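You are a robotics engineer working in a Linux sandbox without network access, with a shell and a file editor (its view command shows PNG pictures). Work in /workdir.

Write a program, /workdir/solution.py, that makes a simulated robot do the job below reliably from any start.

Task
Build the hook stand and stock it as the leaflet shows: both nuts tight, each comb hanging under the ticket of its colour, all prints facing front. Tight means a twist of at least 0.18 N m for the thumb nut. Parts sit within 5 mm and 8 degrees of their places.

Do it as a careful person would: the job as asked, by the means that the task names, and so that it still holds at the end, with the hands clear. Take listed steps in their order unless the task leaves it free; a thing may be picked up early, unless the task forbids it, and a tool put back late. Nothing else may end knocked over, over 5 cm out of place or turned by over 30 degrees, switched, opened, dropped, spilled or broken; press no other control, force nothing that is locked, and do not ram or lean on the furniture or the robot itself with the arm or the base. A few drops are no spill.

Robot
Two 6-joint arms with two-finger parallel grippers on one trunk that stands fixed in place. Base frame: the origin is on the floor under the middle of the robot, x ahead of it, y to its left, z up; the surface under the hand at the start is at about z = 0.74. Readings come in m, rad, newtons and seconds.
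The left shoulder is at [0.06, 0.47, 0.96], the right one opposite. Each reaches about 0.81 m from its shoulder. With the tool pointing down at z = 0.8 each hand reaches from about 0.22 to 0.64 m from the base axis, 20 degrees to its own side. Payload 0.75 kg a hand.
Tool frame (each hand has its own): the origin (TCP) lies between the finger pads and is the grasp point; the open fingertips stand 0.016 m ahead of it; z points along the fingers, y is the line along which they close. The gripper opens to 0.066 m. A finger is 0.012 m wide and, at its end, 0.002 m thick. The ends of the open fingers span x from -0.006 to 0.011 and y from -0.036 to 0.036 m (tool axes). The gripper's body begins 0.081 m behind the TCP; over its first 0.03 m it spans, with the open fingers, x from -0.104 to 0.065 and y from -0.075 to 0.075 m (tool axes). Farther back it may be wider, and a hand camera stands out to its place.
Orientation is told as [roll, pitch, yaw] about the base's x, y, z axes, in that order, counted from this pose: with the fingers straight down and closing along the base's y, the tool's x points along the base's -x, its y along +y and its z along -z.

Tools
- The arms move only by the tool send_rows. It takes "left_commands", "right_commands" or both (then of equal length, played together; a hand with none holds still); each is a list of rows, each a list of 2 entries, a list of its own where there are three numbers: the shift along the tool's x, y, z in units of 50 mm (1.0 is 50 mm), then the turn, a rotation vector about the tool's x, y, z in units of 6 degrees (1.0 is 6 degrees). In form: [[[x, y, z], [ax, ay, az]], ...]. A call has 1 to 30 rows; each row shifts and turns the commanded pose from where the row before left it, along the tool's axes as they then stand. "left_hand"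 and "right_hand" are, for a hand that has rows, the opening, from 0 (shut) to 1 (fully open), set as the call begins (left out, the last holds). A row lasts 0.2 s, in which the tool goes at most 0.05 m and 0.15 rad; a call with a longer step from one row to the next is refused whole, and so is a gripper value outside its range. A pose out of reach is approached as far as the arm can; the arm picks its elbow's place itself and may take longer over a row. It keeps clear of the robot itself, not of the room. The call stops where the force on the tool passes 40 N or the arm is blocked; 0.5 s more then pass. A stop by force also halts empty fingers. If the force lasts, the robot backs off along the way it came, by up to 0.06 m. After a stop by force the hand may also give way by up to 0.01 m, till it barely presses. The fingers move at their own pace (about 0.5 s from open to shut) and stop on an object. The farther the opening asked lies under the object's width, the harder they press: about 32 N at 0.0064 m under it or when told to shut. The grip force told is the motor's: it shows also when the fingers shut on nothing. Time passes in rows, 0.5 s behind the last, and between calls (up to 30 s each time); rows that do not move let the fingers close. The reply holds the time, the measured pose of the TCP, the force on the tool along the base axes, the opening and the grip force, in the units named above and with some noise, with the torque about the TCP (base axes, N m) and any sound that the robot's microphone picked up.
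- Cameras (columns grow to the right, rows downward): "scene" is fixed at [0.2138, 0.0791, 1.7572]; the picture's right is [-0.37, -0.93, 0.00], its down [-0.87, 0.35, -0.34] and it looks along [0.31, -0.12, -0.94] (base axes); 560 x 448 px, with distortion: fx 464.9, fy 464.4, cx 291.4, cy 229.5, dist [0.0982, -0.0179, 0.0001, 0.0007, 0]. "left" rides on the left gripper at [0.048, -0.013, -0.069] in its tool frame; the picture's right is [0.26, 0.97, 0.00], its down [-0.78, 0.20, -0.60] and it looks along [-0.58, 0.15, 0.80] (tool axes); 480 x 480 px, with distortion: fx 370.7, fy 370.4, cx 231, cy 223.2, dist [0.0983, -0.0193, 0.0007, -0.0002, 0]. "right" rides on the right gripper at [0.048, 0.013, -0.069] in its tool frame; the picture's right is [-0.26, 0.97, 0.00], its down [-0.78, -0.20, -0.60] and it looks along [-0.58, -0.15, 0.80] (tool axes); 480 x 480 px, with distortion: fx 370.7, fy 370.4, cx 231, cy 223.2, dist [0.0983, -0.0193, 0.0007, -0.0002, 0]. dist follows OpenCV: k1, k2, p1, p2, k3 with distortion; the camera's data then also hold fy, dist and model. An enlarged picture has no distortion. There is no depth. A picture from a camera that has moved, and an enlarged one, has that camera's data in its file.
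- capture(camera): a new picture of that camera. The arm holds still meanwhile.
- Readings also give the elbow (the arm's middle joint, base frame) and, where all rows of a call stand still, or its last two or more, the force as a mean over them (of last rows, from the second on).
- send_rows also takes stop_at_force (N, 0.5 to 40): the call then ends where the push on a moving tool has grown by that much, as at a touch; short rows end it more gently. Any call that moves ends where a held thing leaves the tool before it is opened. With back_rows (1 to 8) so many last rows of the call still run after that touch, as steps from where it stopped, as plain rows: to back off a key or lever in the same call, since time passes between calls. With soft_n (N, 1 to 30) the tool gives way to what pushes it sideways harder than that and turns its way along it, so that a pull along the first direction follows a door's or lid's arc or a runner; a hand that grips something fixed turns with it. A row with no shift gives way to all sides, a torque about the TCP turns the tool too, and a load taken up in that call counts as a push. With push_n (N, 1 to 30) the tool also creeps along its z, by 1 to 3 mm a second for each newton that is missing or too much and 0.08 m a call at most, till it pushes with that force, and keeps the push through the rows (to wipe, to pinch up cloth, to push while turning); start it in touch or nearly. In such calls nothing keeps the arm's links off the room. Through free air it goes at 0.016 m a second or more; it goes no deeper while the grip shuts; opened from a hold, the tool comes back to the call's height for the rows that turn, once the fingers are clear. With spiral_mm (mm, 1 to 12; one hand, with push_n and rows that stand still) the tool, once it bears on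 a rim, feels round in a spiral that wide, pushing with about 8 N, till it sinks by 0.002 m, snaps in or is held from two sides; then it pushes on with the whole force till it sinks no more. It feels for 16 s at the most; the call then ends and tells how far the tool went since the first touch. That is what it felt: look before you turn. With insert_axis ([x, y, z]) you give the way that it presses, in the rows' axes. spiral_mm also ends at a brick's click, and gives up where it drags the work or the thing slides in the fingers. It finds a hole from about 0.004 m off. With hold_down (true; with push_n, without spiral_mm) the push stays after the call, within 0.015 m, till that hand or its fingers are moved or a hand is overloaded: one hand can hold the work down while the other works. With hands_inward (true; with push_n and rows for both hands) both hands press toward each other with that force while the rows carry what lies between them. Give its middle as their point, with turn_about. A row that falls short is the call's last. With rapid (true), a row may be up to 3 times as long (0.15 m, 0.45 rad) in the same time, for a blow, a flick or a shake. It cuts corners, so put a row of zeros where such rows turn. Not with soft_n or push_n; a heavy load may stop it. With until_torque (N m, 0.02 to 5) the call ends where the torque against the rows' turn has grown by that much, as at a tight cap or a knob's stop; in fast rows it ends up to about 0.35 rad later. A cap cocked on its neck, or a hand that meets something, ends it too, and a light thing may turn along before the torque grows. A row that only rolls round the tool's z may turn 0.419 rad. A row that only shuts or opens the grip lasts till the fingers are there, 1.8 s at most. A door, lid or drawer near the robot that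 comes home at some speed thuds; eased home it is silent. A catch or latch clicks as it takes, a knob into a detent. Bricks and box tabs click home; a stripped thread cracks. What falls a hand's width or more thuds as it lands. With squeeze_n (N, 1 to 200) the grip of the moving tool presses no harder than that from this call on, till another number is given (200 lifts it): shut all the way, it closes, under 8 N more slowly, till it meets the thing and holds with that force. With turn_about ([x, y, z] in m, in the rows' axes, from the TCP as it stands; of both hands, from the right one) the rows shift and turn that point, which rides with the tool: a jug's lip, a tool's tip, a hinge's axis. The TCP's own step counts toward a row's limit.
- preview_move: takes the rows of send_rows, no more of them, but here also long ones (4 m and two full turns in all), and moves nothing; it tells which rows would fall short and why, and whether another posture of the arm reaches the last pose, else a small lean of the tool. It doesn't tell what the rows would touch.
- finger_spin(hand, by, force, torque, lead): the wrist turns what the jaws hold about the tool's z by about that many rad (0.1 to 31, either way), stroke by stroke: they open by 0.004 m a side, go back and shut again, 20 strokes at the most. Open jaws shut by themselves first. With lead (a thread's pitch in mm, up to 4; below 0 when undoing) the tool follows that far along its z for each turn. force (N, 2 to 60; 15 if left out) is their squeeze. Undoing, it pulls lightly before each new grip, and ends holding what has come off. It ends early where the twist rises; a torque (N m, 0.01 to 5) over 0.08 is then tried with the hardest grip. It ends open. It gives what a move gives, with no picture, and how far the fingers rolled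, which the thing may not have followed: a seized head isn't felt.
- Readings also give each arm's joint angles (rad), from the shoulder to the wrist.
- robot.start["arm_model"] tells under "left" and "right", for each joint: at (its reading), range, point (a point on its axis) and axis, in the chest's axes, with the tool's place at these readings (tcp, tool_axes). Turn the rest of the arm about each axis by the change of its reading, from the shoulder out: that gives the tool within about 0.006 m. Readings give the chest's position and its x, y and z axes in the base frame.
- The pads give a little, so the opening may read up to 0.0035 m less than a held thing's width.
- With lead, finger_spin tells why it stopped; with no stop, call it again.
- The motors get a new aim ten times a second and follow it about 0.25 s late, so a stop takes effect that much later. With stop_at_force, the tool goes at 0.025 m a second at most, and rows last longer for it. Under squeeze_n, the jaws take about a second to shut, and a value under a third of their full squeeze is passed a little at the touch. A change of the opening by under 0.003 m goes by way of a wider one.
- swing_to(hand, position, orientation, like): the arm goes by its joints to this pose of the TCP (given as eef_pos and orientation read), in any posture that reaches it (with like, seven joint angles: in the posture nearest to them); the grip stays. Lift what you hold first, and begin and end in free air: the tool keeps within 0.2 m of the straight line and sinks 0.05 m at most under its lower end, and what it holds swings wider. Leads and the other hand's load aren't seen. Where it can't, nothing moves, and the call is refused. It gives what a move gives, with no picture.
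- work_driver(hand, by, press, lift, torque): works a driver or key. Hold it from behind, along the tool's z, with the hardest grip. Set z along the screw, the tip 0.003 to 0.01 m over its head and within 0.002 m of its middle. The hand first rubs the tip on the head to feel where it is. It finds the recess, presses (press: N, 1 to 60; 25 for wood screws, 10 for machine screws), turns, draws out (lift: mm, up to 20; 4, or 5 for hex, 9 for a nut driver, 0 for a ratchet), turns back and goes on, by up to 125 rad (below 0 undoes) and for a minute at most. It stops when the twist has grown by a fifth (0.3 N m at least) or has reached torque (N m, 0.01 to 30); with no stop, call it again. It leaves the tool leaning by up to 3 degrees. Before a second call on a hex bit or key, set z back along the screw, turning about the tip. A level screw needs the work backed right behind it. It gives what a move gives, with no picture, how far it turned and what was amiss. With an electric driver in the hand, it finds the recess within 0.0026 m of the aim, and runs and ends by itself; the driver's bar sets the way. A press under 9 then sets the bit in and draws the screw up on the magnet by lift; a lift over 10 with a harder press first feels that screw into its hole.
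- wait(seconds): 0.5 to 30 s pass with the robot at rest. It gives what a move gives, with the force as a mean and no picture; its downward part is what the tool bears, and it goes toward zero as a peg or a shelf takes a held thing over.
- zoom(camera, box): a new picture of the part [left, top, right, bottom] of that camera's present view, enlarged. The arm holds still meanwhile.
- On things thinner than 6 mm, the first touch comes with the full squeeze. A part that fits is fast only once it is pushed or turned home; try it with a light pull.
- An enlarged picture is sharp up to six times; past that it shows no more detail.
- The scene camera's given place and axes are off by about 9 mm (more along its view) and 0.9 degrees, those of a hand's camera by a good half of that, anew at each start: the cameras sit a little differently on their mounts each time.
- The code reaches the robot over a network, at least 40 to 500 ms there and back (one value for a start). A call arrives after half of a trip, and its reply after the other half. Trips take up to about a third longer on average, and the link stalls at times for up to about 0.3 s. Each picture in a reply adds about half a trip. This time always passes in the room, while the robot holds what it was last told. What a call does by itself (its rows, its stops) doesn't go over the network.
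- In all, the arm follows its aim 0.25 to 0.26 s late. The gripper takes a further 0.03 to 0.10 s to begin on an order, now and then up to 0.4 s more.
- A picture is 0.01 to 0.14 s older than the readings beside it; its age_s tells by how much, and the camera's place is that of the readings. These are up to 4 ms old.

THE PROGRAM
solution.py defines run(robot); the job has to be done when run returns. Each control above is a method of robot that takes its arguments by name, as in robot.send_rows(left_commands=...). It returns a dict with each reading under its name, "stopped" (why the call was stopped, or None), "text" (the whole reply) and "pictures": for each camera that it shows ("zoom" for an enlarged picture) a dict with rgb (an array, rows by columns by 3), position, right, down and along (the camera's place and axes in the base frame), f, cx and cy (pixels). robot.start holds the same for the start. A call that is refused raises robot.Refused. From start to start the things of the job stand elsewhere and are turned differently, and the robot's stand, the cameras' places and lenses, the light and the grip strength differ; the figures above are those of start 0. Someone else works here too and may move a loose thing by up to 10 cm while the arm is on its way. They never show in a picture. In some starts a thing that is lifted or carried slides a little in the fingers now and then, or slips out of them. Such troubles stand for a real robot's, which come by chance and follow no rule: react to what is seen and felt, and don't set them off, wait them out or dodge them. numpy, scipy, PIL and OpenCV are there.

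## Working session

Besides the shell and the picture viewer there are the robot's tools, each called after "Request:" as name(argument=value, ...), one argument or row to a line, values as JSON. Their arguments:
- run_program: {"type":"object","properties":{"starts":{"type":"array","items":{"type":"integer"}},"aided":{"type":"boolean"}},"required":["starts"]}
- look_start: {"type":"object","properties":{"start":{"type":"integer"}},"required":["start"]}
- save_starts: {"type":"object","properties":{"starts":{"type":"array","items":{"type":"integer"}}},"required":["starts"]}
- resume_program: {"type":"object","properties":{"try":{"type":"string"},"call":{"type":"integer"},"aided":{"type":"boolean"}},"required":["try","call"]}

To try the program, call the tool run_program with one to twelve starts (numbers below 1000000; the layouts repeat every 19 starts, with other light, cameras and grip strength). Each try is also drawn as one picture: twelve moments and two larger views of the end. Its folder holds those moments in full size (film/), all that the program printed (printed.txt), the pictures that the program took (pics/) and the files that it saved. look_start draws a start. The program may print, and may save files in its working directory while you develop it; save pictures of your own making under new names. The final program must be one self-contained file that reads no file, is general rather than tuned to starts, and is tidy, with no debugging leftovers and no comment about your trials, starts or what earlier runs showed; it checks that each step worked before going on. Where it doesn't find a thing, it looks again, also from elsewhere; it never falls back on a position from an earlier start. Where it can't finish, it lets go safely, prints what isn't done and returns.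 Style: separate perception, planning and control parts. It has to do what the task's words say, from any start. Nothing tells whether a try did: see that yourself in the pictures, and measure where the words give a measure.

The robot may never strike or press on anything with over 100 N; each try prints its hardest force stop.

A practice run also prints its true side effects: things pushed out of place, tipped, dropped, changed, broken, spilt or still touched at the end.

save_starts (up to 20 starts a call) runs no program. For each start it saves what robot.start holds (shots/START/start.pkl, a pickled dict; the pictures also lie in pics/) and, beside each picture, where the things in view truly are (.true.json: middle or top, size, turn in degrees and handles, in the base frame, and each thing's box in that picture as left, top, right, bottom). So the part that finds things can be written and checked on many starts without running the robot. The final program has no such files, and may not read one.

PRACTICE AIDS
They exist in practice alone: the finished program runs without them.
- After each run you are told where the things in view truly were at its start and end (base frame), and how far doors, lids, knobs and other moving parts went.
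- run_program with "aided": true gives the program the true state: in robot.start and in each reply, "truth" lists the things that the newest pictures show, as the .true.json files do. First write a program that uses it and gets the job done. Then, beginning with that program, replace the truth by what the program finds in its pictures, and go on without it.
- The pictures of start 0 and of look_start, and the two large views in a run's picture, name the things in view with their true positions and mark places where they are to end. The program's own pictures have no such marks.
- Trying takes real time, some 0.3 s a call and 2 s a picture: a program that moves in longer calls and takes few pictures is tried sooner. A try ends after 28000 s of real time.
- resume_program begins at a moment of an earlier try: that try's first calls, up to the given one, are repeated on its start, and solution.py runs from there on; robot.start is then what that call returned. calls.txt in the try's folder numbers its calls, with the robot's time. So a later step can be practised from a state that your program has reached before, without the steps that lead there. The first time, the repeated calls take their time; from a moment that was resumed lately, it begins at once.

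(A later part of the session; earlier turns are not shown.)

Request:
run_program(
  starts=[21,22,54,28],
  aided=true,
)

```text
start 21: the program ran to its end; ended at 424 s after 322 calls; force stops 0; side effects: none; picture: runs/035_start21/film.png
truly, at the start (base frame, m): hook stand base middle [0.589, -0.015, 0.762], turned -77.0 degrees; upright middle [0.655, 0.245, 0.829], turned -90.0 degrees; upright middle [0.655, 0.305, 0.829], turned -90.0 degrees; dotted back panel middle [0.52, 0.38, 0.812], turned 0.0 degrees; hook bar middle [0.442, -0.024, 0.751], turned -90.0 degrees; display hook middle [0.434, -0.233, 0.779], turned -90.0 degrees; green comb middle [0.647, -0.335, 0.801], turned -90.0 degrees; green ticket middle [0.465, 0.24, 0.766], turned -90.0 degrees; display hook middle [0.434, -0.285, 0.779], turned -90.0 degrees; pink comb middle [0.567, -0.255, 0.801], turned -90.0 degrees; pink ticket middle [0.545, 0.24, 0.766], turned -90.0 degrees; display hook middle [0.434, -0.337, 0.779], turned -90.0 degrees; orange comb middle [0.647, -0.255, 0.801], turned -90.0 degrees; orange ticket middle [0.465, 0.31, 0.766], turned -90.0 degrees; display hook middle [0.434, -0.389, 0.779], turned -90.0 degrees; purple comb middle [0.567, -0.335, 0.801], turned -90.0 degrees
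truly, at the end (base frame, m): hook stand base middle [0.383, 0.005, 0.762], turned -91.0 degrees; upright middle [0.424, -0.146, 0.837], turned 179.0 degrees; upright middle [0.428, 0.154, 0.837], turned -90.0 degrees; dotted back panel middle [0.52, 0.38, 0.812], turned 0.0 degrees; hook bar middle [0.509, -0.458, 0.751], turned 0.0 degrees; display hook middle [0.434, -0.233, 0.779], turned -90.0 degrees; green comb middle [0.647, -0.335, 0.801], turned -90.0 degrees; green ticket middle [0.465, 0.24, 0.766], turned -90.0 degrees; display hook middle [0.434, -0.285, 0.779], turned -90.0 degrees; pink comb middle [0.567, -0.255, 0.801], turned -90.0 degrees; pink ticket middle [0.545, 0.24, 0.766], turned -90.0 degrees; display hook middle [0.434, -0.337, 0.779], turned -90.0 degrees; orange comb middle [0.647, -0.255, 0.801], turned -90.0 degrees; orange ticket middle [0.465, 0.31, 0.766], turned -90.0 degrees; display hook middle [0.434, -0.389, 0.779], turned -90.0 degrees; purple comb middle [0.567, -0.335, 0.801], turned -90.0 degrees
[312 413s 442r] TROUBLE Moved('the panel lies otherwise than thought') ['carry:2575', 'pick:2375', 'grip:2330', 'approach:2319']
[316 418s 446r] TROUBLE Moved('the panel lies otherwise than thought') ['carry:2575', 'pick:2375', 'grip:2330', 'approach:2319']
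[322 424s 451r] TROUBLE Moved('the panel lies otherwise than thought') ['carry:2575', 'pick:2375', 'grip:2330', 'approach:2319']
halted at panel call 322
real 451 cpu 92

start 22: the program ran to its end; ended at 2558 s after 1594 calls; force stops 0; side effects: none; picture: runs/035_start22/film.png
truly, at the start (base frame, m): hook stand base middle [0.602, -0.107, 0.762], turned -90.0 degrees; upright middle [0.655, 0.145, 0.829], turned -90.0 degrees; upright middle [0.655, 0.205, 0.829], turned -90.0 degrees; dotted back panel middle [0.52, 0.28, 0.812], turned 0.0 degrees; hook bar middle [0.454, -0.099, 0.751], turned -92.0 degrees; display hook middle [0.43, -0.287, 0.751], turned 112.0 degrees; green comb middle [0.647, -0.435, 0.801], turned -90.0 degrees; green ticket middle [0.465, 0.14, 0.766], turned -90.0 degrees; display hook middle [0.434, -0.385, 0.779], turned -90.0 degrees; pink comb middle [0.567, -0.355, 0.801], turned -90.0 degrees; pink ticket middle [0.545, 0.14, 0.766], turned -90.0 degrees; display hook middle [0.434, -0.437, 0.779], turned -90.0 degrees; orange comb middle [0.647, -0.355, 0.801], turned -90.0 degrees; orange ticket middle [0.465, 0.21, 0.766], turned -90.0 degrees; display hook middle [0.434, -0.489, 0.779], turned -90.0 degrees; purple comb middle [0.567, -0.435, 0.801], turned -90.0 degrees
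truly, at the end (base frame, m): hook stand base middle [0.385, -0.086, 0.762], turned -90.0 degrees; upright middle [0.428, 0.064, 0.837], turned 179.0 degrees; upright middle [0.426, -0.236, 0.837], turned 178.0 degrees; dotted back panel middle [0.428, -0.087, 0.82], turned -90.0 degrees; hook bar middle [0.427, -0.085, 0.9], turned -91.0 degrees; display hook middle [0.39, -0.187, 0.902], turned -91.0 degrees; green comb middle [0.377, 0.016, 0.854], turned -92.0 degrees; green ticket middle [0.425, 0.015, 0.933], turned -91.0 degrees; display hook middle [0.39, -0.12, 0.902], turned -91.0 degrees; pink comb middle [0.377, -0.052, 0.854], turned -91.0 degrees; pink ticket middle [0.425, -0.052, 0.933], turned -91.0 degrees; display hook middle [0.392, 0.016, 0.902], turned -91.0 degrees; orange comb middle [0.375, -0.12, 0.854], turned -94.0 degrees; orange ticket middle [0.424, -0.12, 0.933], turned -91.0 degrees; display hook middle [0.391, -0.052, 0.902], turned -91.0 degrees; purple comb middle [0.376, -0.187, 0.854], turned -90.0 degrees
[620 935s 952r] TROUBLE Trouble('the nut does not go in') ['carry:2735', 'carry:2576', 'deliver:2559', 'insert:2488']
[1093 1730s 1720r] TROUBLE Missing('the purple comb is not where it should be') ['carry:2575', 'pick:2375', 'grip:2330', 'approach:2315']
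The stand is built and stocked.
TRUE base [0.385, -0.086, 0.762] -90.0 upright: 43,150,97 y269 t0; 41,-150,97 y268 t0 | panel: 43,-1,80 y0 t0 | bar: 42,1,160 y-1 t0 | hook: 7,102,162 y-1 t2; 6,34,162 y-1 t2; 5,-34,162 y-1 t2; 5,-101,162 y-1 t2 | comb: g-8,102,114 y-2 t2; p-8,34,114 y-1 t2; o-10,-34,114 y-4 t3; p-9,-101,114 y0 t3 | ticket: g40,101,193 y-1 t7; p40,34,193 y-1 t3; o39,-34,193 y-1 t7
real 2656 cpu 630

start 54: the program ran to its end; ended at 13 s after 9 calls; force stops 0; side effects: none; picture: runs/035_start54/film.png
truly, at the start (base frame, m): hook stand base middle [0.591, -0.103, 0.762], turned -92.0 degrees; upright middle [0.605, 0.145, 0.829], turned -90.0 degrees; upright middle [0.605, 0.205, 0.829], turned -90.0 degrees; dotted back panel middle [0.47, 0.28, 0.812], turned 0.0 degrees; hook bar middle [0.425, -0.1, 0.751], turned -92.0 degrees; display hook middle [0.384, -0.333, 0.779], turned -90.0 degrees; green comb middle [0.597, -0.435, 0.801], turned -90.0 degrees; green ticket middle [0.415, 0.14, 0.766], turned -90.0 degrees; display hook middle [0.384, -0.385, 0.779], turned -90.0 degrees; pink comb middle [0.517, -0.355, 0.801], turned -90.0 degrees; pink ticket middle [0.495, 0.14, 0.766], turned -90.0 degrees; display hook middle [0.405, -0.442, 0.774], turned 77.0 degrees; orange comb middle [0.597, -0.355, 0.801], turned -90.0 degrees; orange ticket middle [0.415, 0.21, 0.766], turned -90.0 degrees; display hook middle [0.384, -0.489, 0.779], turned -90.0 degrees; purple comb middle [0.517, -0.435, 0.801], turned -90.0 degrees
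truly, at the end (base frame, m): hook stand base middle [0.591, -0.103, 0.762], turned -92.0 degrees; upright middle [0.605, 0.145, 0.829], turned -90.0 degrees; upright middle [0.605, 0.205, 0.829], turned -90.0 degrees; dotted back panel middle [0.47, 0.28, 0.812], turned 0.0 degrees; hook bar middle [0.425, -0.1, 0.751], turned -92.0 degrees; display hook middle [0.384, -0.333, 0.779], turned -90.0 degrees; green comb middle [0.597, -0.435, 0.801], turned -90.0 degrees; green ticket middle [0.415, 0.14, 0.766], turned -90.0 degrees; display hook middle [0.384, -0.385, 0.779], turned -90.0 degrees; pink comb middle [0.517, -0.355, 0.801], turned -90.0 degrees; pink ticket middle [0.495, 0.14, 0.766], turned -90.0 degrees; display hook middle [0.405, -0.442, 0.774], turned 77.0 degrees; orange comb middle [0.597, -0.355, 0.801], turned -90.0 degrees; orange ticket middle [0.415, 0.21, 0.766], turned -90.0 degrees; display hook middle [0.384, -0.489, 0.779], turned -90.0 degrees; purple comb middle [0.517, -0.435, 0.801], turned -90.0 degrees
[3 8s 7r] TROUBLE Trouble("the kit's mats were not found") ['stepping:3100', 'advance:2773', 'survey:2616', 'find_kit:1299']
[6 11s 10r] TROUBLE Trouble("the kit's mats were not found") ['stepping:3100', 'advance:2773', 'survey:2616', 'find_kit:1299']
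[9 13s 14r] TROUBLE Trouble("the kit's mats were not found") ['stepping:3100', 'advance:2773', 'survey:2616', 'find_kit:1299']
halted at upright call 9
real 14 cpu 4

start 28: the program ran to its end; ended at 2300 s after 1361 calls; force stops 0; side effects: none; picture: runs/035_start28/film.png
truly, at the start (base frame, m): hook stand base middle [0.474, 0.057, 0.762], turned -87.0 degrees; upright middle [0.555, 0.295, 0.829], turned -90.0 degrees; upright middle [0.555, 0.355, 0.829], turned -90.0 degrees; dotted back panel middle [0.42, 0.43, 0.812], turned 0.0 degrees; hook bar middle [0.338, 0.027, 0.751], turned -92.0 degrees; display hook middle [0.334, -0.183, 0.779], turned -90.0 degrees; green comb middle [0.547, -0.285, 0.801], turned -90.0 degrees; green ticket middle [0.365, 0.29, 0.766], turned -90.0 degrees; display hook middle [0.334, -0.235, 0.779], turned -90.0 degrees; pink comb middle [0.467, -0.205, 0.801], turned -90.0 degrees; pink ticket middle [0.445, 0.29, 0.766], turned -90.0 degrees; display hook middle [0.334, -0.287, 0.779], turned -90.0 degrees; orange comb middle [0.547, -0.205, 0.801], turned -90.0 degrees; orange ticket middle [0.365, 0.36, 0.766], turned -90.0 degrees; display hook middle [0.334, -0.339, 0.779], turned -90.0 degrees; purple comb middle [0.467, -0.285, 0.801], turned -90.0 degrees
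truly, at the end (base frame, m): hook stand base middle [0.376, 0.025, 0.762], turned -90.0 degrees; upright middle [0.42, 0.175, 0.837], turned 178.0 degrees; upright middle [0.418, -0.125, 0.837], turned -91.0 degrees; dotted back panel middle [0.418, 0.025, 0.82], turned -90.0 degrees; hook bar middle [0.417, 0.026, 0.9], turned 90.0 degrees; display hook middle [0.38, -0.076, 0.902], turned -90.0 degrees; green comb middle [0.366, 0.13, 0.854], turned -90.0 degrees; green ticket middle [0.415, 0.129, 0.933], turned -90.0 degrees; display hook middle [0.382, 0.129, 0.902], turned -90.0 degrees; pink comb middle [0.367, 0.062, 0.854], turned -90.0 degrees; pink ticket middle [0.416, 0.062, 0.933], turned -90.0 degrees; display hook middle [0.381, 0.061, 0.902], turned -90.0 degrees; orange comb middle [0.366, -0.008, 0.854], turned -93.0 degrees; orange ticket middle [0.415, -0.009, 0.933], turned -90.0 degrees; display hook middle [0.381, -0.008, 0.902], turned -90.0 degrees; purple comb middle [0.365, -0.076, 0.854], turned -92.0 degrees
[887 1492s 1508r] TROUBLE Missing('the purple comb is not where it should be') ['carry:2575', 'pick:2375', 'grip:2330', 'approach:2315']
[1146 1883s 1905r] TROUBLE Trouble('no sign can be brought to its place') ['work:2811', 'stepping:3100', 'advance:2790', 'fill:2758']
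[1162 1935s 1942r] TROUBLE Trouble('no sign can be brought to its place') ['work:2811', 'stepping:3100', 'advance:2790', 'fill:2758']
[1265 2099s 2128r] TROUBLE Trouble('no sign can be brought to its place') ['work:2811', 'stepping:3100', 'advance:2790', 'fill:2758']
[1338 2222s 2258r] TROUBLE Missing('the sign is not where it should be') ['carry:2735', 'carry:2576', 'deliver:2564', 'release:2549']
[1361 2299s 2332r] TROUBLE Trouble('no sign can be brought to its place') ['work:2811', 'stepping:3100', 'advance:2790', 'fill:2758']
halted at sign call 1361
real 2332 cpu 608
```

```bash
cd /workdir; cat /tmp/dry_all.txt; cat dev/ctx.sh; dev/ctx.sh 035_start21 300 323 260
```

```text
030_start23 steps 20 calls 422 47s nutL5.3 nutR4.0 barL7.3 SLIDE uprL1.7 uprL0.0 panL0.2 barL1.9 nutL0.5 TROUB nutL1.2 nutR0.5 TROUB nutR1.3 TROUB
030_start24 steps 33 calls 698 195s nutR4.8 nutL4.2 barR6.4 SLIDE uprL3.0 uprL0.1 panL0.2 barR1.5 nutL0.5 TROUB nutL1.2 nutR1.2 hooR2.8 hooR0.9 hooR0.5 hooR0.3 comR0.7 comR0.5 comR0.7 comR0.4 ticL1.2 ticL0.5 ticL0.2 ticL0.0 sigL0.6
030_start26 steps 32 calls 704 191s nutL4.2 nutR4.0 barR7.5 SLIDE SLIDE uprL2.8 uprL0.1 panL0.2 barR1.6 nutL0.5 nutR0.5 hooR2.8 hooR0.9 hooR0.5 hooR0.3 comR0.7 comR0.5 comR0.6 comR0.3 ticL1.2 ticL0.4 ticL0.2 ticL0.0 sigL0.6
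030_start27 steps 35 calls 764 225s nutL4.0 nutR6.5 barR10. SLIDE SLIDE uprL1.0 uprL0.1 panL0.0 barR3.4 nutL0.5 nutR1.2 TROUB nutR2.6 hooR4.3 hooL2.3 hooR2.4 hooR1.1 hooR0.6 comR2.0 comR0.8 comR1.2 comR0.4 ticL0.5 ticL0.2 ticL0.0 ticL0.0 sigL0.6
030_start29 steps 23 calls 457 53s nutL4.0 nutR5.6 barL11. SLIDE SLIDE SLIDE SLIDE uprL0.8 uprL0.0 panL0.0 barL1.9 nutL0.5 TROUB nutL1.2 nutR2.0 TROUB nutR4.2 TROUB
030_start31 steps 33 calls 724 216s nutL4.4 barR12. nutR7.0 SLIDE SLIDE uprL2.7 uprL0.1 panL0.1 barR3.6 nutL0.5 nutR0.7 hooR4.1 hooL2.5 hooR1.4 hooR0.6 hooR0.4 comR2.7 comR0.6 comR2.2 comR0.4 ticL0.6 ticL0.2 ticL0.1 ticL0.0 sigL0.6
030_start37 steps 34 calls 713 211s nutR4.1 nutL4.0 barL5.9 SLIDE uprL1.6 uprL0.1 panL0.1 barL0.9 nutL0.5 TROUB nutL1.2 nutR0.5 hooR4.2 hooL2.5 hooR1.1 hooR0.6 hooR0.3 comR0.9 comR0.5 comR0.6 comR0.4 ticL0.8 ticL0.4 ticL0.1 ticL0.0 sigL0.6
#!/bin/bash
# ctx.sh RUN FROM TO  (call numbers)
awk -v a=$2 -v b=$3 '{n=substr($1,2)+0; if (n>=a && n<=b) print}' /workdir/runs/$1/log.txt | sed -E 's/ [0-9]+s [0-9]+r\]/]/; s/  +/ /g; s/\[ /[/g; s/ \]/]/g' | grep -v "CHECKPOINT\| path \| route " | cut -c1-${4:-200}
[301] width 38.0 -> 38.5 force 0.2
[305] look46 x1.0 107_zoom:0.67/168 108_left:0.78/386 109_zoom:0.79/816 | upright:0.72/293 | left hand [0.2 0. 0.1 -0.1 -0.1 0.]; right hand [0.4 0.9 0.6 -0.2 0.1 0.2]; upright [0.6 -0.7 -0. 0.2 0.3 0.3]; base [0.1 0.3 -0. -0.1 -0. 0.] 1.1s
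[305] done; misfit [1.4 0.5] True
[305] CARRY panel left cost 0.24 width 3 open [21. 21.] from [515.9 373.2 746. 90. 0.] to [420.9 -1.4 754.2 -1. 0.3] depth 18 z [3.4 -0. -9.4] [-0. -3.5 -9.4] xz -0.3 strain 0.00 0.23
[308] look47 x1.0 110_left:0.73/268 | panel:0.57/107 | left hand [-0.6 -0.9 0.1 0. 0. -0.1]; panel [0.1 -0.1 0. 0. 0.1 -0.] 0.3s
[310] step err [1.4 -0.4 2.8] 0.4d lag [2.2 -5.5 8.3 18.5 -7.5 -7.9] F [0.5 -1.1 4.3] 
[311] step err [-2.1 0.9 -3.8] 0.2d lag [1.6 -7.2 5.7 19.4 -6.6 -8.7] F [0.4 0.2 5.7] 
[312] look48 x1.0 111_left:0.56/188 | panel:0.41/51 | left hand [-0.2 0.6 0.3 0. 0.1 -0.]; panel [-0. -0.4 0. 4.5 -0. 0.1] 0.3s
[312] look49 x3.5 111_left:0.57/177 | panel:0.41/51 | left hand [0.1 -0.2 0.1 0. 0. 0.]; panel [-0. -0.4 0. 4.6 -0.5 -0.] 0.3s
[312] TROUBLE Moved('the panel lies otherwise than thought') ['carry:2575', 'pick:2375', 'grip:2330', 'approach:2319']
[313] width 21.0 -> 21.4 force 0.0
[314] CARRY panel left cost 0.23 width 3 open [21. 21.] from [516. 372.7 746. 90. 4.6] to [420.9 -1.4 754.2 -1. 0.3] depth 18 z [3.4 0.7 -9.4] [-0. -3.5 -9.4] xz -0.3 strain 0.00 0.22
[316] look50 x1.0 112_left:0.72/278 | panel:0.61/125 | left hand [-0.2 -0.9 0.2 0. -0.1 0.1]; panel [0.1 0.5 0. -4.4 0.1 -0.] 0.3s
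[316] TROUBLE Moved('the panel lies otherwise than thought') ['carry:2575', 'pick:2375', 'grip:2330', 'approach:2319']
[316] CARRY panel left cost 0.23 width 3 open [21. 21.] from [516. 373.2 746. 90. 0.2] to [420.9 -1.4 754.2 -1. 0.3] depth 18 z [3.4 0. -9.4] [-0. -3.5 -9.4] xz -0.3 strain 0.00 0.22
[318] look51 x1.0 113_left:0.73/230 | panel:0.59/101 | left hand [-0.2 0. 0.2 0.1 -0. 0.]; panel [0.1 -0. 0. -0. -0.2 -0.] 0.2s
[320] step err [1.4 -0.8 0.7] 0.2d lag [-0.3 -8.5 2.2 14.9 -3.5 -6.2] F [-9.8 2.1 1.1] 
[321] step err [0.3 -1. 0.2] 0.3d lag [-0.1 -8.3 2. 16.8 -2.4 -7.8] F [1.5 -0.8 5.6] 
[322] look52 x1.0 114_left:0.60/173 | panel:0.44/51 | left hand [-0.2 0.5 0.4 -0. 0.1 -0.1]; panel [-0. -0.5 0. 4.9 -0.1 0.1] 0.3s
[322] look53 x3.5 114_left:0.60/173 | panel:0.45/51 | left hand [0. -0.1 0.2 0. 0. 0.]; panel [-0. -0.5 0. 4.9 -1.5 -0.1] 0.3s
[322] TROUBLE Moved('the panel lies otherwise than thought') ['carry:2575', 'pick:2375', 'grip:2330', 'approach:2319']
```

```bash
cd /workdir; cat src/d_eyes.py
```

```text
# ======================================================================================
# Perception: keeping the world up to date with the robot's cameras
# ======================================================================================

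class Eyes:
    """Takes pictures and measures from them where the kit, its parts and the hands are."""
    SEEN, SURE, CERTAIN, FIELD = 0.4, 0.55, 0.7, 0.13

    def __init__(self, robot, world, arms):
        self.robot, self.world, self.arms = robot, world, arms
        pictures = robot.start["pictures"]
        self.scene_camera = Frame("scene camera", camera_pose(pictures["scene"]))
        self.lenses = {arm: View(pictures[arm.side], arm.camera) for arm in arms}
        self.lenses[None] = View(pictures["scene"], self.scene_camera)

    def scenery(self):
        return self.world.things() + [frame for arm in self.arms for frame in arm.body]

    def take(self, arm, reply):
        picture = next(iter(reply["pictures"].values()))
        if arm:
            arm.read_picture(picture)
        return View(picture, self.lenses[arm].camera)

    def capture(self, arm=None):
        """A whole picture of a hand's camera, or of the scene camera."""
        return self.take(arm, self.robot.capture(camera=arm.side if arm else "scene"))

    def box(self, arm, point, field):
        """The part of a camera's picture that shows a field of this width round a point."""
        lens = self.lenses[arm]
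        depth = max(apply(inv(lens.camera.world), point)[2], 0.02)
        half = np.clip(field / depth * lens.focal[0] / lens.size[1], 1 / 6, 1) * lens.size / 2
        middle = np.clip(lens.project(point), half, lens.size - half)
        return np.concatenate([middle - half, middle + half])

    def zooms(self, arm, points, field):
        """Enlarged pictures that together show those of the points which the camera can see."""
        views = []
        for point in points:
            if self.lenses[arm].shows(point) and not any(view.shows(point, 60) for view in views):
                box = np.round(self.box(arm, point, field)).astype(int).tolist()
                views.append(self.take(arm, self.robot.zoom(camera=arm.side if arm else "scene", box=box)))
        return views

    def foreseen(self, arm, points):
        """Views, without pictures, like those that enlarging these points would give."""
        lens, views = self.lenses[arm], []
        for point in points:
            if lens.shows(point) and not any(view.shows(point, 60) for view in views):
                box, view = self.box(arm, point, self.FIELD), copy.copy(lens)
                times = lens.size[0] / (box[2] - box[0])
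                view.focal, view.centre = lens.focal * times, (lens.centre - box[:2]) * times
                view.field = lens.flats(box.reshape(2, 2))
                views.append(view)
        return views

    def doubt_of(self, part, scale=1.0):
        """How far a part may be from where it was last known: in the fingers, in a place, or lying loose."""
        spin = np.array([0, 0, 15 * (part.kind == "nut")])
        if part.place is None:
            turn = spin + (1.2, 2.0 * scale, 1.2)
            return doubt(np.multiply((1.5, 0.5, 1.5), scale), turn, inv(part.local) @ pose(PINCH))
        if part.place.depth:
            sway = np.array([0.8, 0.8, 0]) * (part.kind == "bar")
            return doubt((sway + 0.7) * scale, spin + 1.5 * scale, pose(part.tips.mean(0)))
        level = inv(part.world) @ pose(apply(part.world, part.shape.balance))
        shift = 2.5 * scale
        turn = spin[2] or shift * MM / part.shape.radius / DEG
        if tilt_of(part.world) < 3 * DEG:
            return doubt((shift, shift, 0.2), (0.1, 0.1, turn), level)
        return doubt((shift, shift, 2.5), (5, 5, 1.5 * turn), level)

    def measure(self, views, focus=(), scale=1.0):
        """Fits the hands that took these views and the parts in focus to all that stands firm."""
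        world = self.world
        arms = [arm for arm in self.arms if any(view.camera is arm.camera for view in views)]
        firm = [part for part in world.known() if part.place and (part.place.depth or part is world.base)]
        firm = [part for part in firm if any(Fit.in_sight(view, part) for view in views)]
        loose = [part for part in focus if part not in firm or scale > 1]
        free = {part: self.doubt_of(part, 0.4 if part is world.base else 1.0) for part in firm}
        free.update({arm.hand: arm.calibration.uncertainty(arm.joints) for arm in arms})
        free.update({part: self.doubt_of(part, scale) for part in loose})
        if not free:
            raise Trouble("nothing known is in sight")
        order = [world.base] * (world.base in firm and world.base not in loose) + [arm.hand for arm in arms]
        order += [part for part in focus[::-1] if part in free and part not in order]
        before = {frame: frame.local for frame in free}
        fit = fit_in_turn(views, world.mats + list(dict.fromkeys(firm + loose)), self.scenery(), free, order)
        fit.seen = {part: fit.support(part) for part in {*focus, *firm}}
        for arm in arms:
            self.learn(arm, fit, [view for view in views if view.camera is arm.camera])
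        for part in fit.seen:
            if not (part in focus or part is world.base) or not self.convinces(part, fit.seen[part]):
                part.local = before[part]
            world.settle(part)
        return fit

    def convinces(self, part, support):
        """A part that is felt between the fingers need not be seen as well as others."""
        return support >= (self.SEEN if part.place else 0.25)

    def learn(self, arm, fit, views):
        support = max(fit.support(view=view) for view in views)
        if support > 0.3:
            sure = fit.spread(arm.hand, self.world.table, np.zeros(3)) < Calibration.NOISE * 1.5
            arm.calibration.learn(arm.joints, arm.hand.world, support > 0.45 and sure.all())
        arm.place_frames()

    def sight(self, views, part, carrier=None, or_at=None):
        """Measures a part, and what is to carry it; tells whether the part was seen.

        If it does not quite fit where it should be, it is sought more widely, and round another pose as well.
        """
        starts = [part.local] + ([] if or_at is None else [inv(part.parent.world) @ or_at])
        fit = self.measure(views, [part] + [carrier] * (carrier is not None))
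        stand = [other for other in fit.seen if other is not part and self.world.base in other.chain()]
        for group, least in ((stand, 0.3), ([carrier] * (carrier is not None), 0.2)):
            counts = [fit.count(other) for other in group]
            if sum(counts) > 100 and np.average([fit.seen[other] for other in group], weights=counts) < least:
                raise Missing(self.world.base if group is stand else carrier)
        best, local = fit.seen[part], part.local
        for part.local in starts:
            if best < self.SURE and (support := self.measure(views, [part], 3.5).seen[part]) > best + 0.06:
                best, local = support, part.local
        part.local = local
        return self.convinces(part, best)

    def follow_base(self, least):
        """Looks for the base, with all that it carries, round its last place; tells whether it was seen so well."""
        world, base, last = self.world, self.world.base, self.world.base.world
        views = self.zooms(None, [last[:3, 3]], 0.56)
        if self.search(views, base, [world.spot(last)]) > least and gap_between(last, base.world)[1] < 90 * DEG:
            return True
        world.lay(base, last)
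        return False

    def calibrate(self, arm, looks):
        """Finds the camera's place on the hand from the open fingers, then the arm's errors from each look."""
        views = [view for view, _ in looks]
        fit = Fit(views, arm.fingers, arm.fingers, {arm.camera: doubt(3.3, 0.4)}).solve()
        now, supports = arm.joints, []
        for view, arm.joints in looks:
            arm.place_frames()
            supports.append(self.measure([view]).support(view=view))
        arm.joints = now
        arm.place_frames()
        return fit.support() > 0.3 and np.median(supports) > 0.45

    def find_kit(self):
        """Finds the two grey mats on the wooden table, and sets the scene camera right by them."""
        view, world, cell = self.capture(), self.world, 5 * MM
        ground = np.stack(np.meshgrid(np.arange(0, 1.1, cell), np.arange(-0.9, 0.9, cell), TABLE_HEIGHT), -1)[:, :, 0]
        colours = view.sample(view.project(ground))
        warmth = tones(colours).imag + 0.35 * np.log(colours.mean(-1) + 12)
        around = np.stack(np.meshgrid(np.arange(-0.17, 0.27, cell), np.arange(-0.5, 0.5, cell)), -1)
        best = []
        for yaw in range(-12, 13, 3):
            x, y = np.moveaxis(around @ about_z(yaw * DEG)[:2, :2] / MM, -1, 0)
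            outside = np.min([np.max([MAT_X[0] - x, x - MAT_X[1], low - y, y - high], 0) for low, high in MATS_Y], 0)
            pattern = (outside > 0) * (outside < 30) * 2.0 - (outside <= 0)
            scores = cv2.matchTemplate(np.float32(warmth), np.float32(pattern), cv2.TM_CCOEFF)
            _, score, _, (column, row) = cv2.minMaxLoc(scores)
            best.append((score, pose(ground[row, column] - [*around[0, 0], 0], about_z(yaw * DEG))))
        world.table.local = max(best, key=lambda entry: entry[0])[1]
        for kind in KINDS:
            for part, place in zip(world.of_kind(kind), world.holders(kind)):
                world.put(part, place)
        subjects = world.things()[1:]
        free = {world.table: doubt((8, 8, 0.01), (0.01, 0.01, 1.5)), self.scene_camera: doubt((6, 6, 9), 0.7)}
        if Fit([view], subjects, self.scenery(), free).solve().support() < self.SEEN:
            raise Trouble("the kit's mats were not found")
        views = self.overview()
        Fit(views, subjects, self.scenery(), {self.scene_camera: doubt(4, 0.3)}).solve()
        return views

    def overview(self):
        """Enlarged pictures of the whole work place."""
        spots = apply(self.world.table.world, np.array([(40, 330, 20), (40, -10, 0), (30, -340, 20)]) * MM)
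        return [view for spot in spots for view in self.zooms(None, [spot], 0.52)]

    def colour_shares(self, views, part, colours):
        """For each colour, how many pixels of the part's place show it, and how many pixels that place has."""
        pixels = []
        for view in views:
            rows, columns = np.nonzero(cv2.erode(silhouette(view, [(part.shape, part.world)]), np.ones((3, 3))))
            spots = np.column_stack([columns, rows])[::1 + len(rows) // 300]
            if len(spots):
                (own, paint), (scene, _) = (Caster(view.camera.world, things).cast(view.flats(spots))
                                            for things in ([part], self.scenery()))
                spots = spots[(own < 8) & (own < scene + MM) & (likeness(paint, part.shape.colour) > 0)]
                pixels.append(view.image[spots[:, 1], spots[:, 0]] * colour_gain(view, self.scenery()))
        pixels = np.vstack([np.zeros((0, 3)), *pixels])
        return np.array([(likeness(pixels, colour) > 0).sum() for colour in colours]), len(pixels)

    def check_holders(self, views):
        """Sorts out which colour stands in which holder, and which holders are empty."""
        world = self.world
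        for kind in ("comb", "ticket"):
            parts = world.of_kind(kind)
            places = [part.place for part in parts]
            counts = [self.colour_shares(views, part, COLOURS.values()) for part in parts]
            shares = np.array([count / (total + 10) for count, total in counts])
            order = max(itertools.permutations(range(len(parts))), key=lambda row: shares[row, range(len(row))].sum())
            for part, index in zip(parts, order):
                world.put(part, places[index])
        for part in world.known():
            if self.absent(views, part):
                world.lose(part)

    def absent(self, views, part):
        """Whether these views should show a part at its place and do not."""
        fit = Fit(views, [part], self.scenery(), {part: self.doubt_of(part)}).solve()
        absent = fit.count() > 10 and fit.support() < self.SEEN
        if absent or part.place.depth:
            fit.restore(fit.priors)
        return absent

    def close_up(self, part):
        """Enlarged pictures of the scene camera that show a part."""
        return self.zooms(None, [apply(part.world, part.shape.middle)], max(3.5 * part.shape.radius, self.FIELD))

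    def search(self, views, part, likely=()):
        """Looks for a part wherever it may sit or lie in these views; tells how well the best find fits them."""
        world, found = self.world, [(0.0, None, None)]
        world.lose(part)
        maps = [self.evidence(view, part) for view in views]

        def candidates():
            yield [place.rest or place for place in world.vacancies(part.kind)]
            for lies in [part.lies[:1]] if part is world.base else [part.lies[:1], part.lies[1:]]:
                yield [*likely, *(world.spot(T) for view, evidence in zip(views, maps)
                                  for T in sightings(view, evidence, part.shape, lies, world.ground))]

        for places in candidates():
            for place in places:
                world.put(part, place)
                if all((earlier.misfit(part) > np.array([5 * MM, 9 * DEG])).any() for _, earlier, _ in found[1:]):
                    found.append((self.likelihood(views, part), place, part.world))
            world.lose(part)
            if part.kind != "hook" and max(entry[0] for entry in found) > self.CERTAIN:
                break
        score, place, T = max(found, key=lambda entry: entry[0])
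        if score:
            world.put(part, place if place.depth else world.spot(T), T)
        return score

    def likelihood(self, views, part):
        """Fits a part to the views near its place; tells from 0 to 1 how well its edges and its colour show there."""
        fit = Fit(views, [part], self.scenery(), {part: self.doubt_of(part, 2.0)}).solve()
        if fit.support() < self.SEEN:
            return 0.0
        (count,), total = self.colour_shares(views, part, [part.shape.colour])
        return fit.support() * min(1, fit.count() / 30) * min(1, 0.5 + count / total) if count > 0.2 * total else 0.0

    def locate(self, views, part):
        """Searches these views of the scene camera; for a small part, enlargements of what could be that part."""
        if part.shape.radius < 0.1:
            self.world.lose(part)
            found = [[view.on_level(blob, TABLE_HEIGHT + 10 * MM)
                      for blob in blobs(view, self.evidence(view, part), part.shape)] for view in views]
            spots = [spot for group in itertools.zip_longest(*found) for spot in group if spot is not None]
            views = self.zooms(None, spots[:5], max(3.5 * part.shape.radius, self.FIELD))
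        return self.search(views, part)

    def evidence(self, view, part):
        """Where the picture has the part's colour on the table without a known thing to account for it."""
        world = self.world
        evidence = likeness(view.image * colour_gain(view, self.scenery()), part.shape.colour)
        known = [thing for thing in self.scenery() if thing is not world.table and thing not in world.mats]
        alike = [thing for thing in known if likeness(thing.shape.colour, part.shape.colour) > 0]
        hidden = silhouette(view, [(thing.shape, thing.world) for thing in known]) > 0
        evidence[hidden] = np.maximum(evidence[hidden], -0.15)
        evidence[cv2.dilate(silhouette(view, [(thing.shape, thing.world) for thing in alike]), np.ones((5, 5))) > 0] = -0.3
        pixels = np.stack(np.meshgrid(*map(np.arange, view.size)), -1)
        x, y, _ = np.moveaxis(apply(inv(world.table.world), view.on_level(pixels, TABLE_HEIGHT + 10 * MM)) / MM, -1, 0)
        evidence[(x < TABLE_FRONT - 10) | (x > 265) | (y < TABLE_END - 5) | (y > 530)] = -0.3
        return np.float32(evidence)
```

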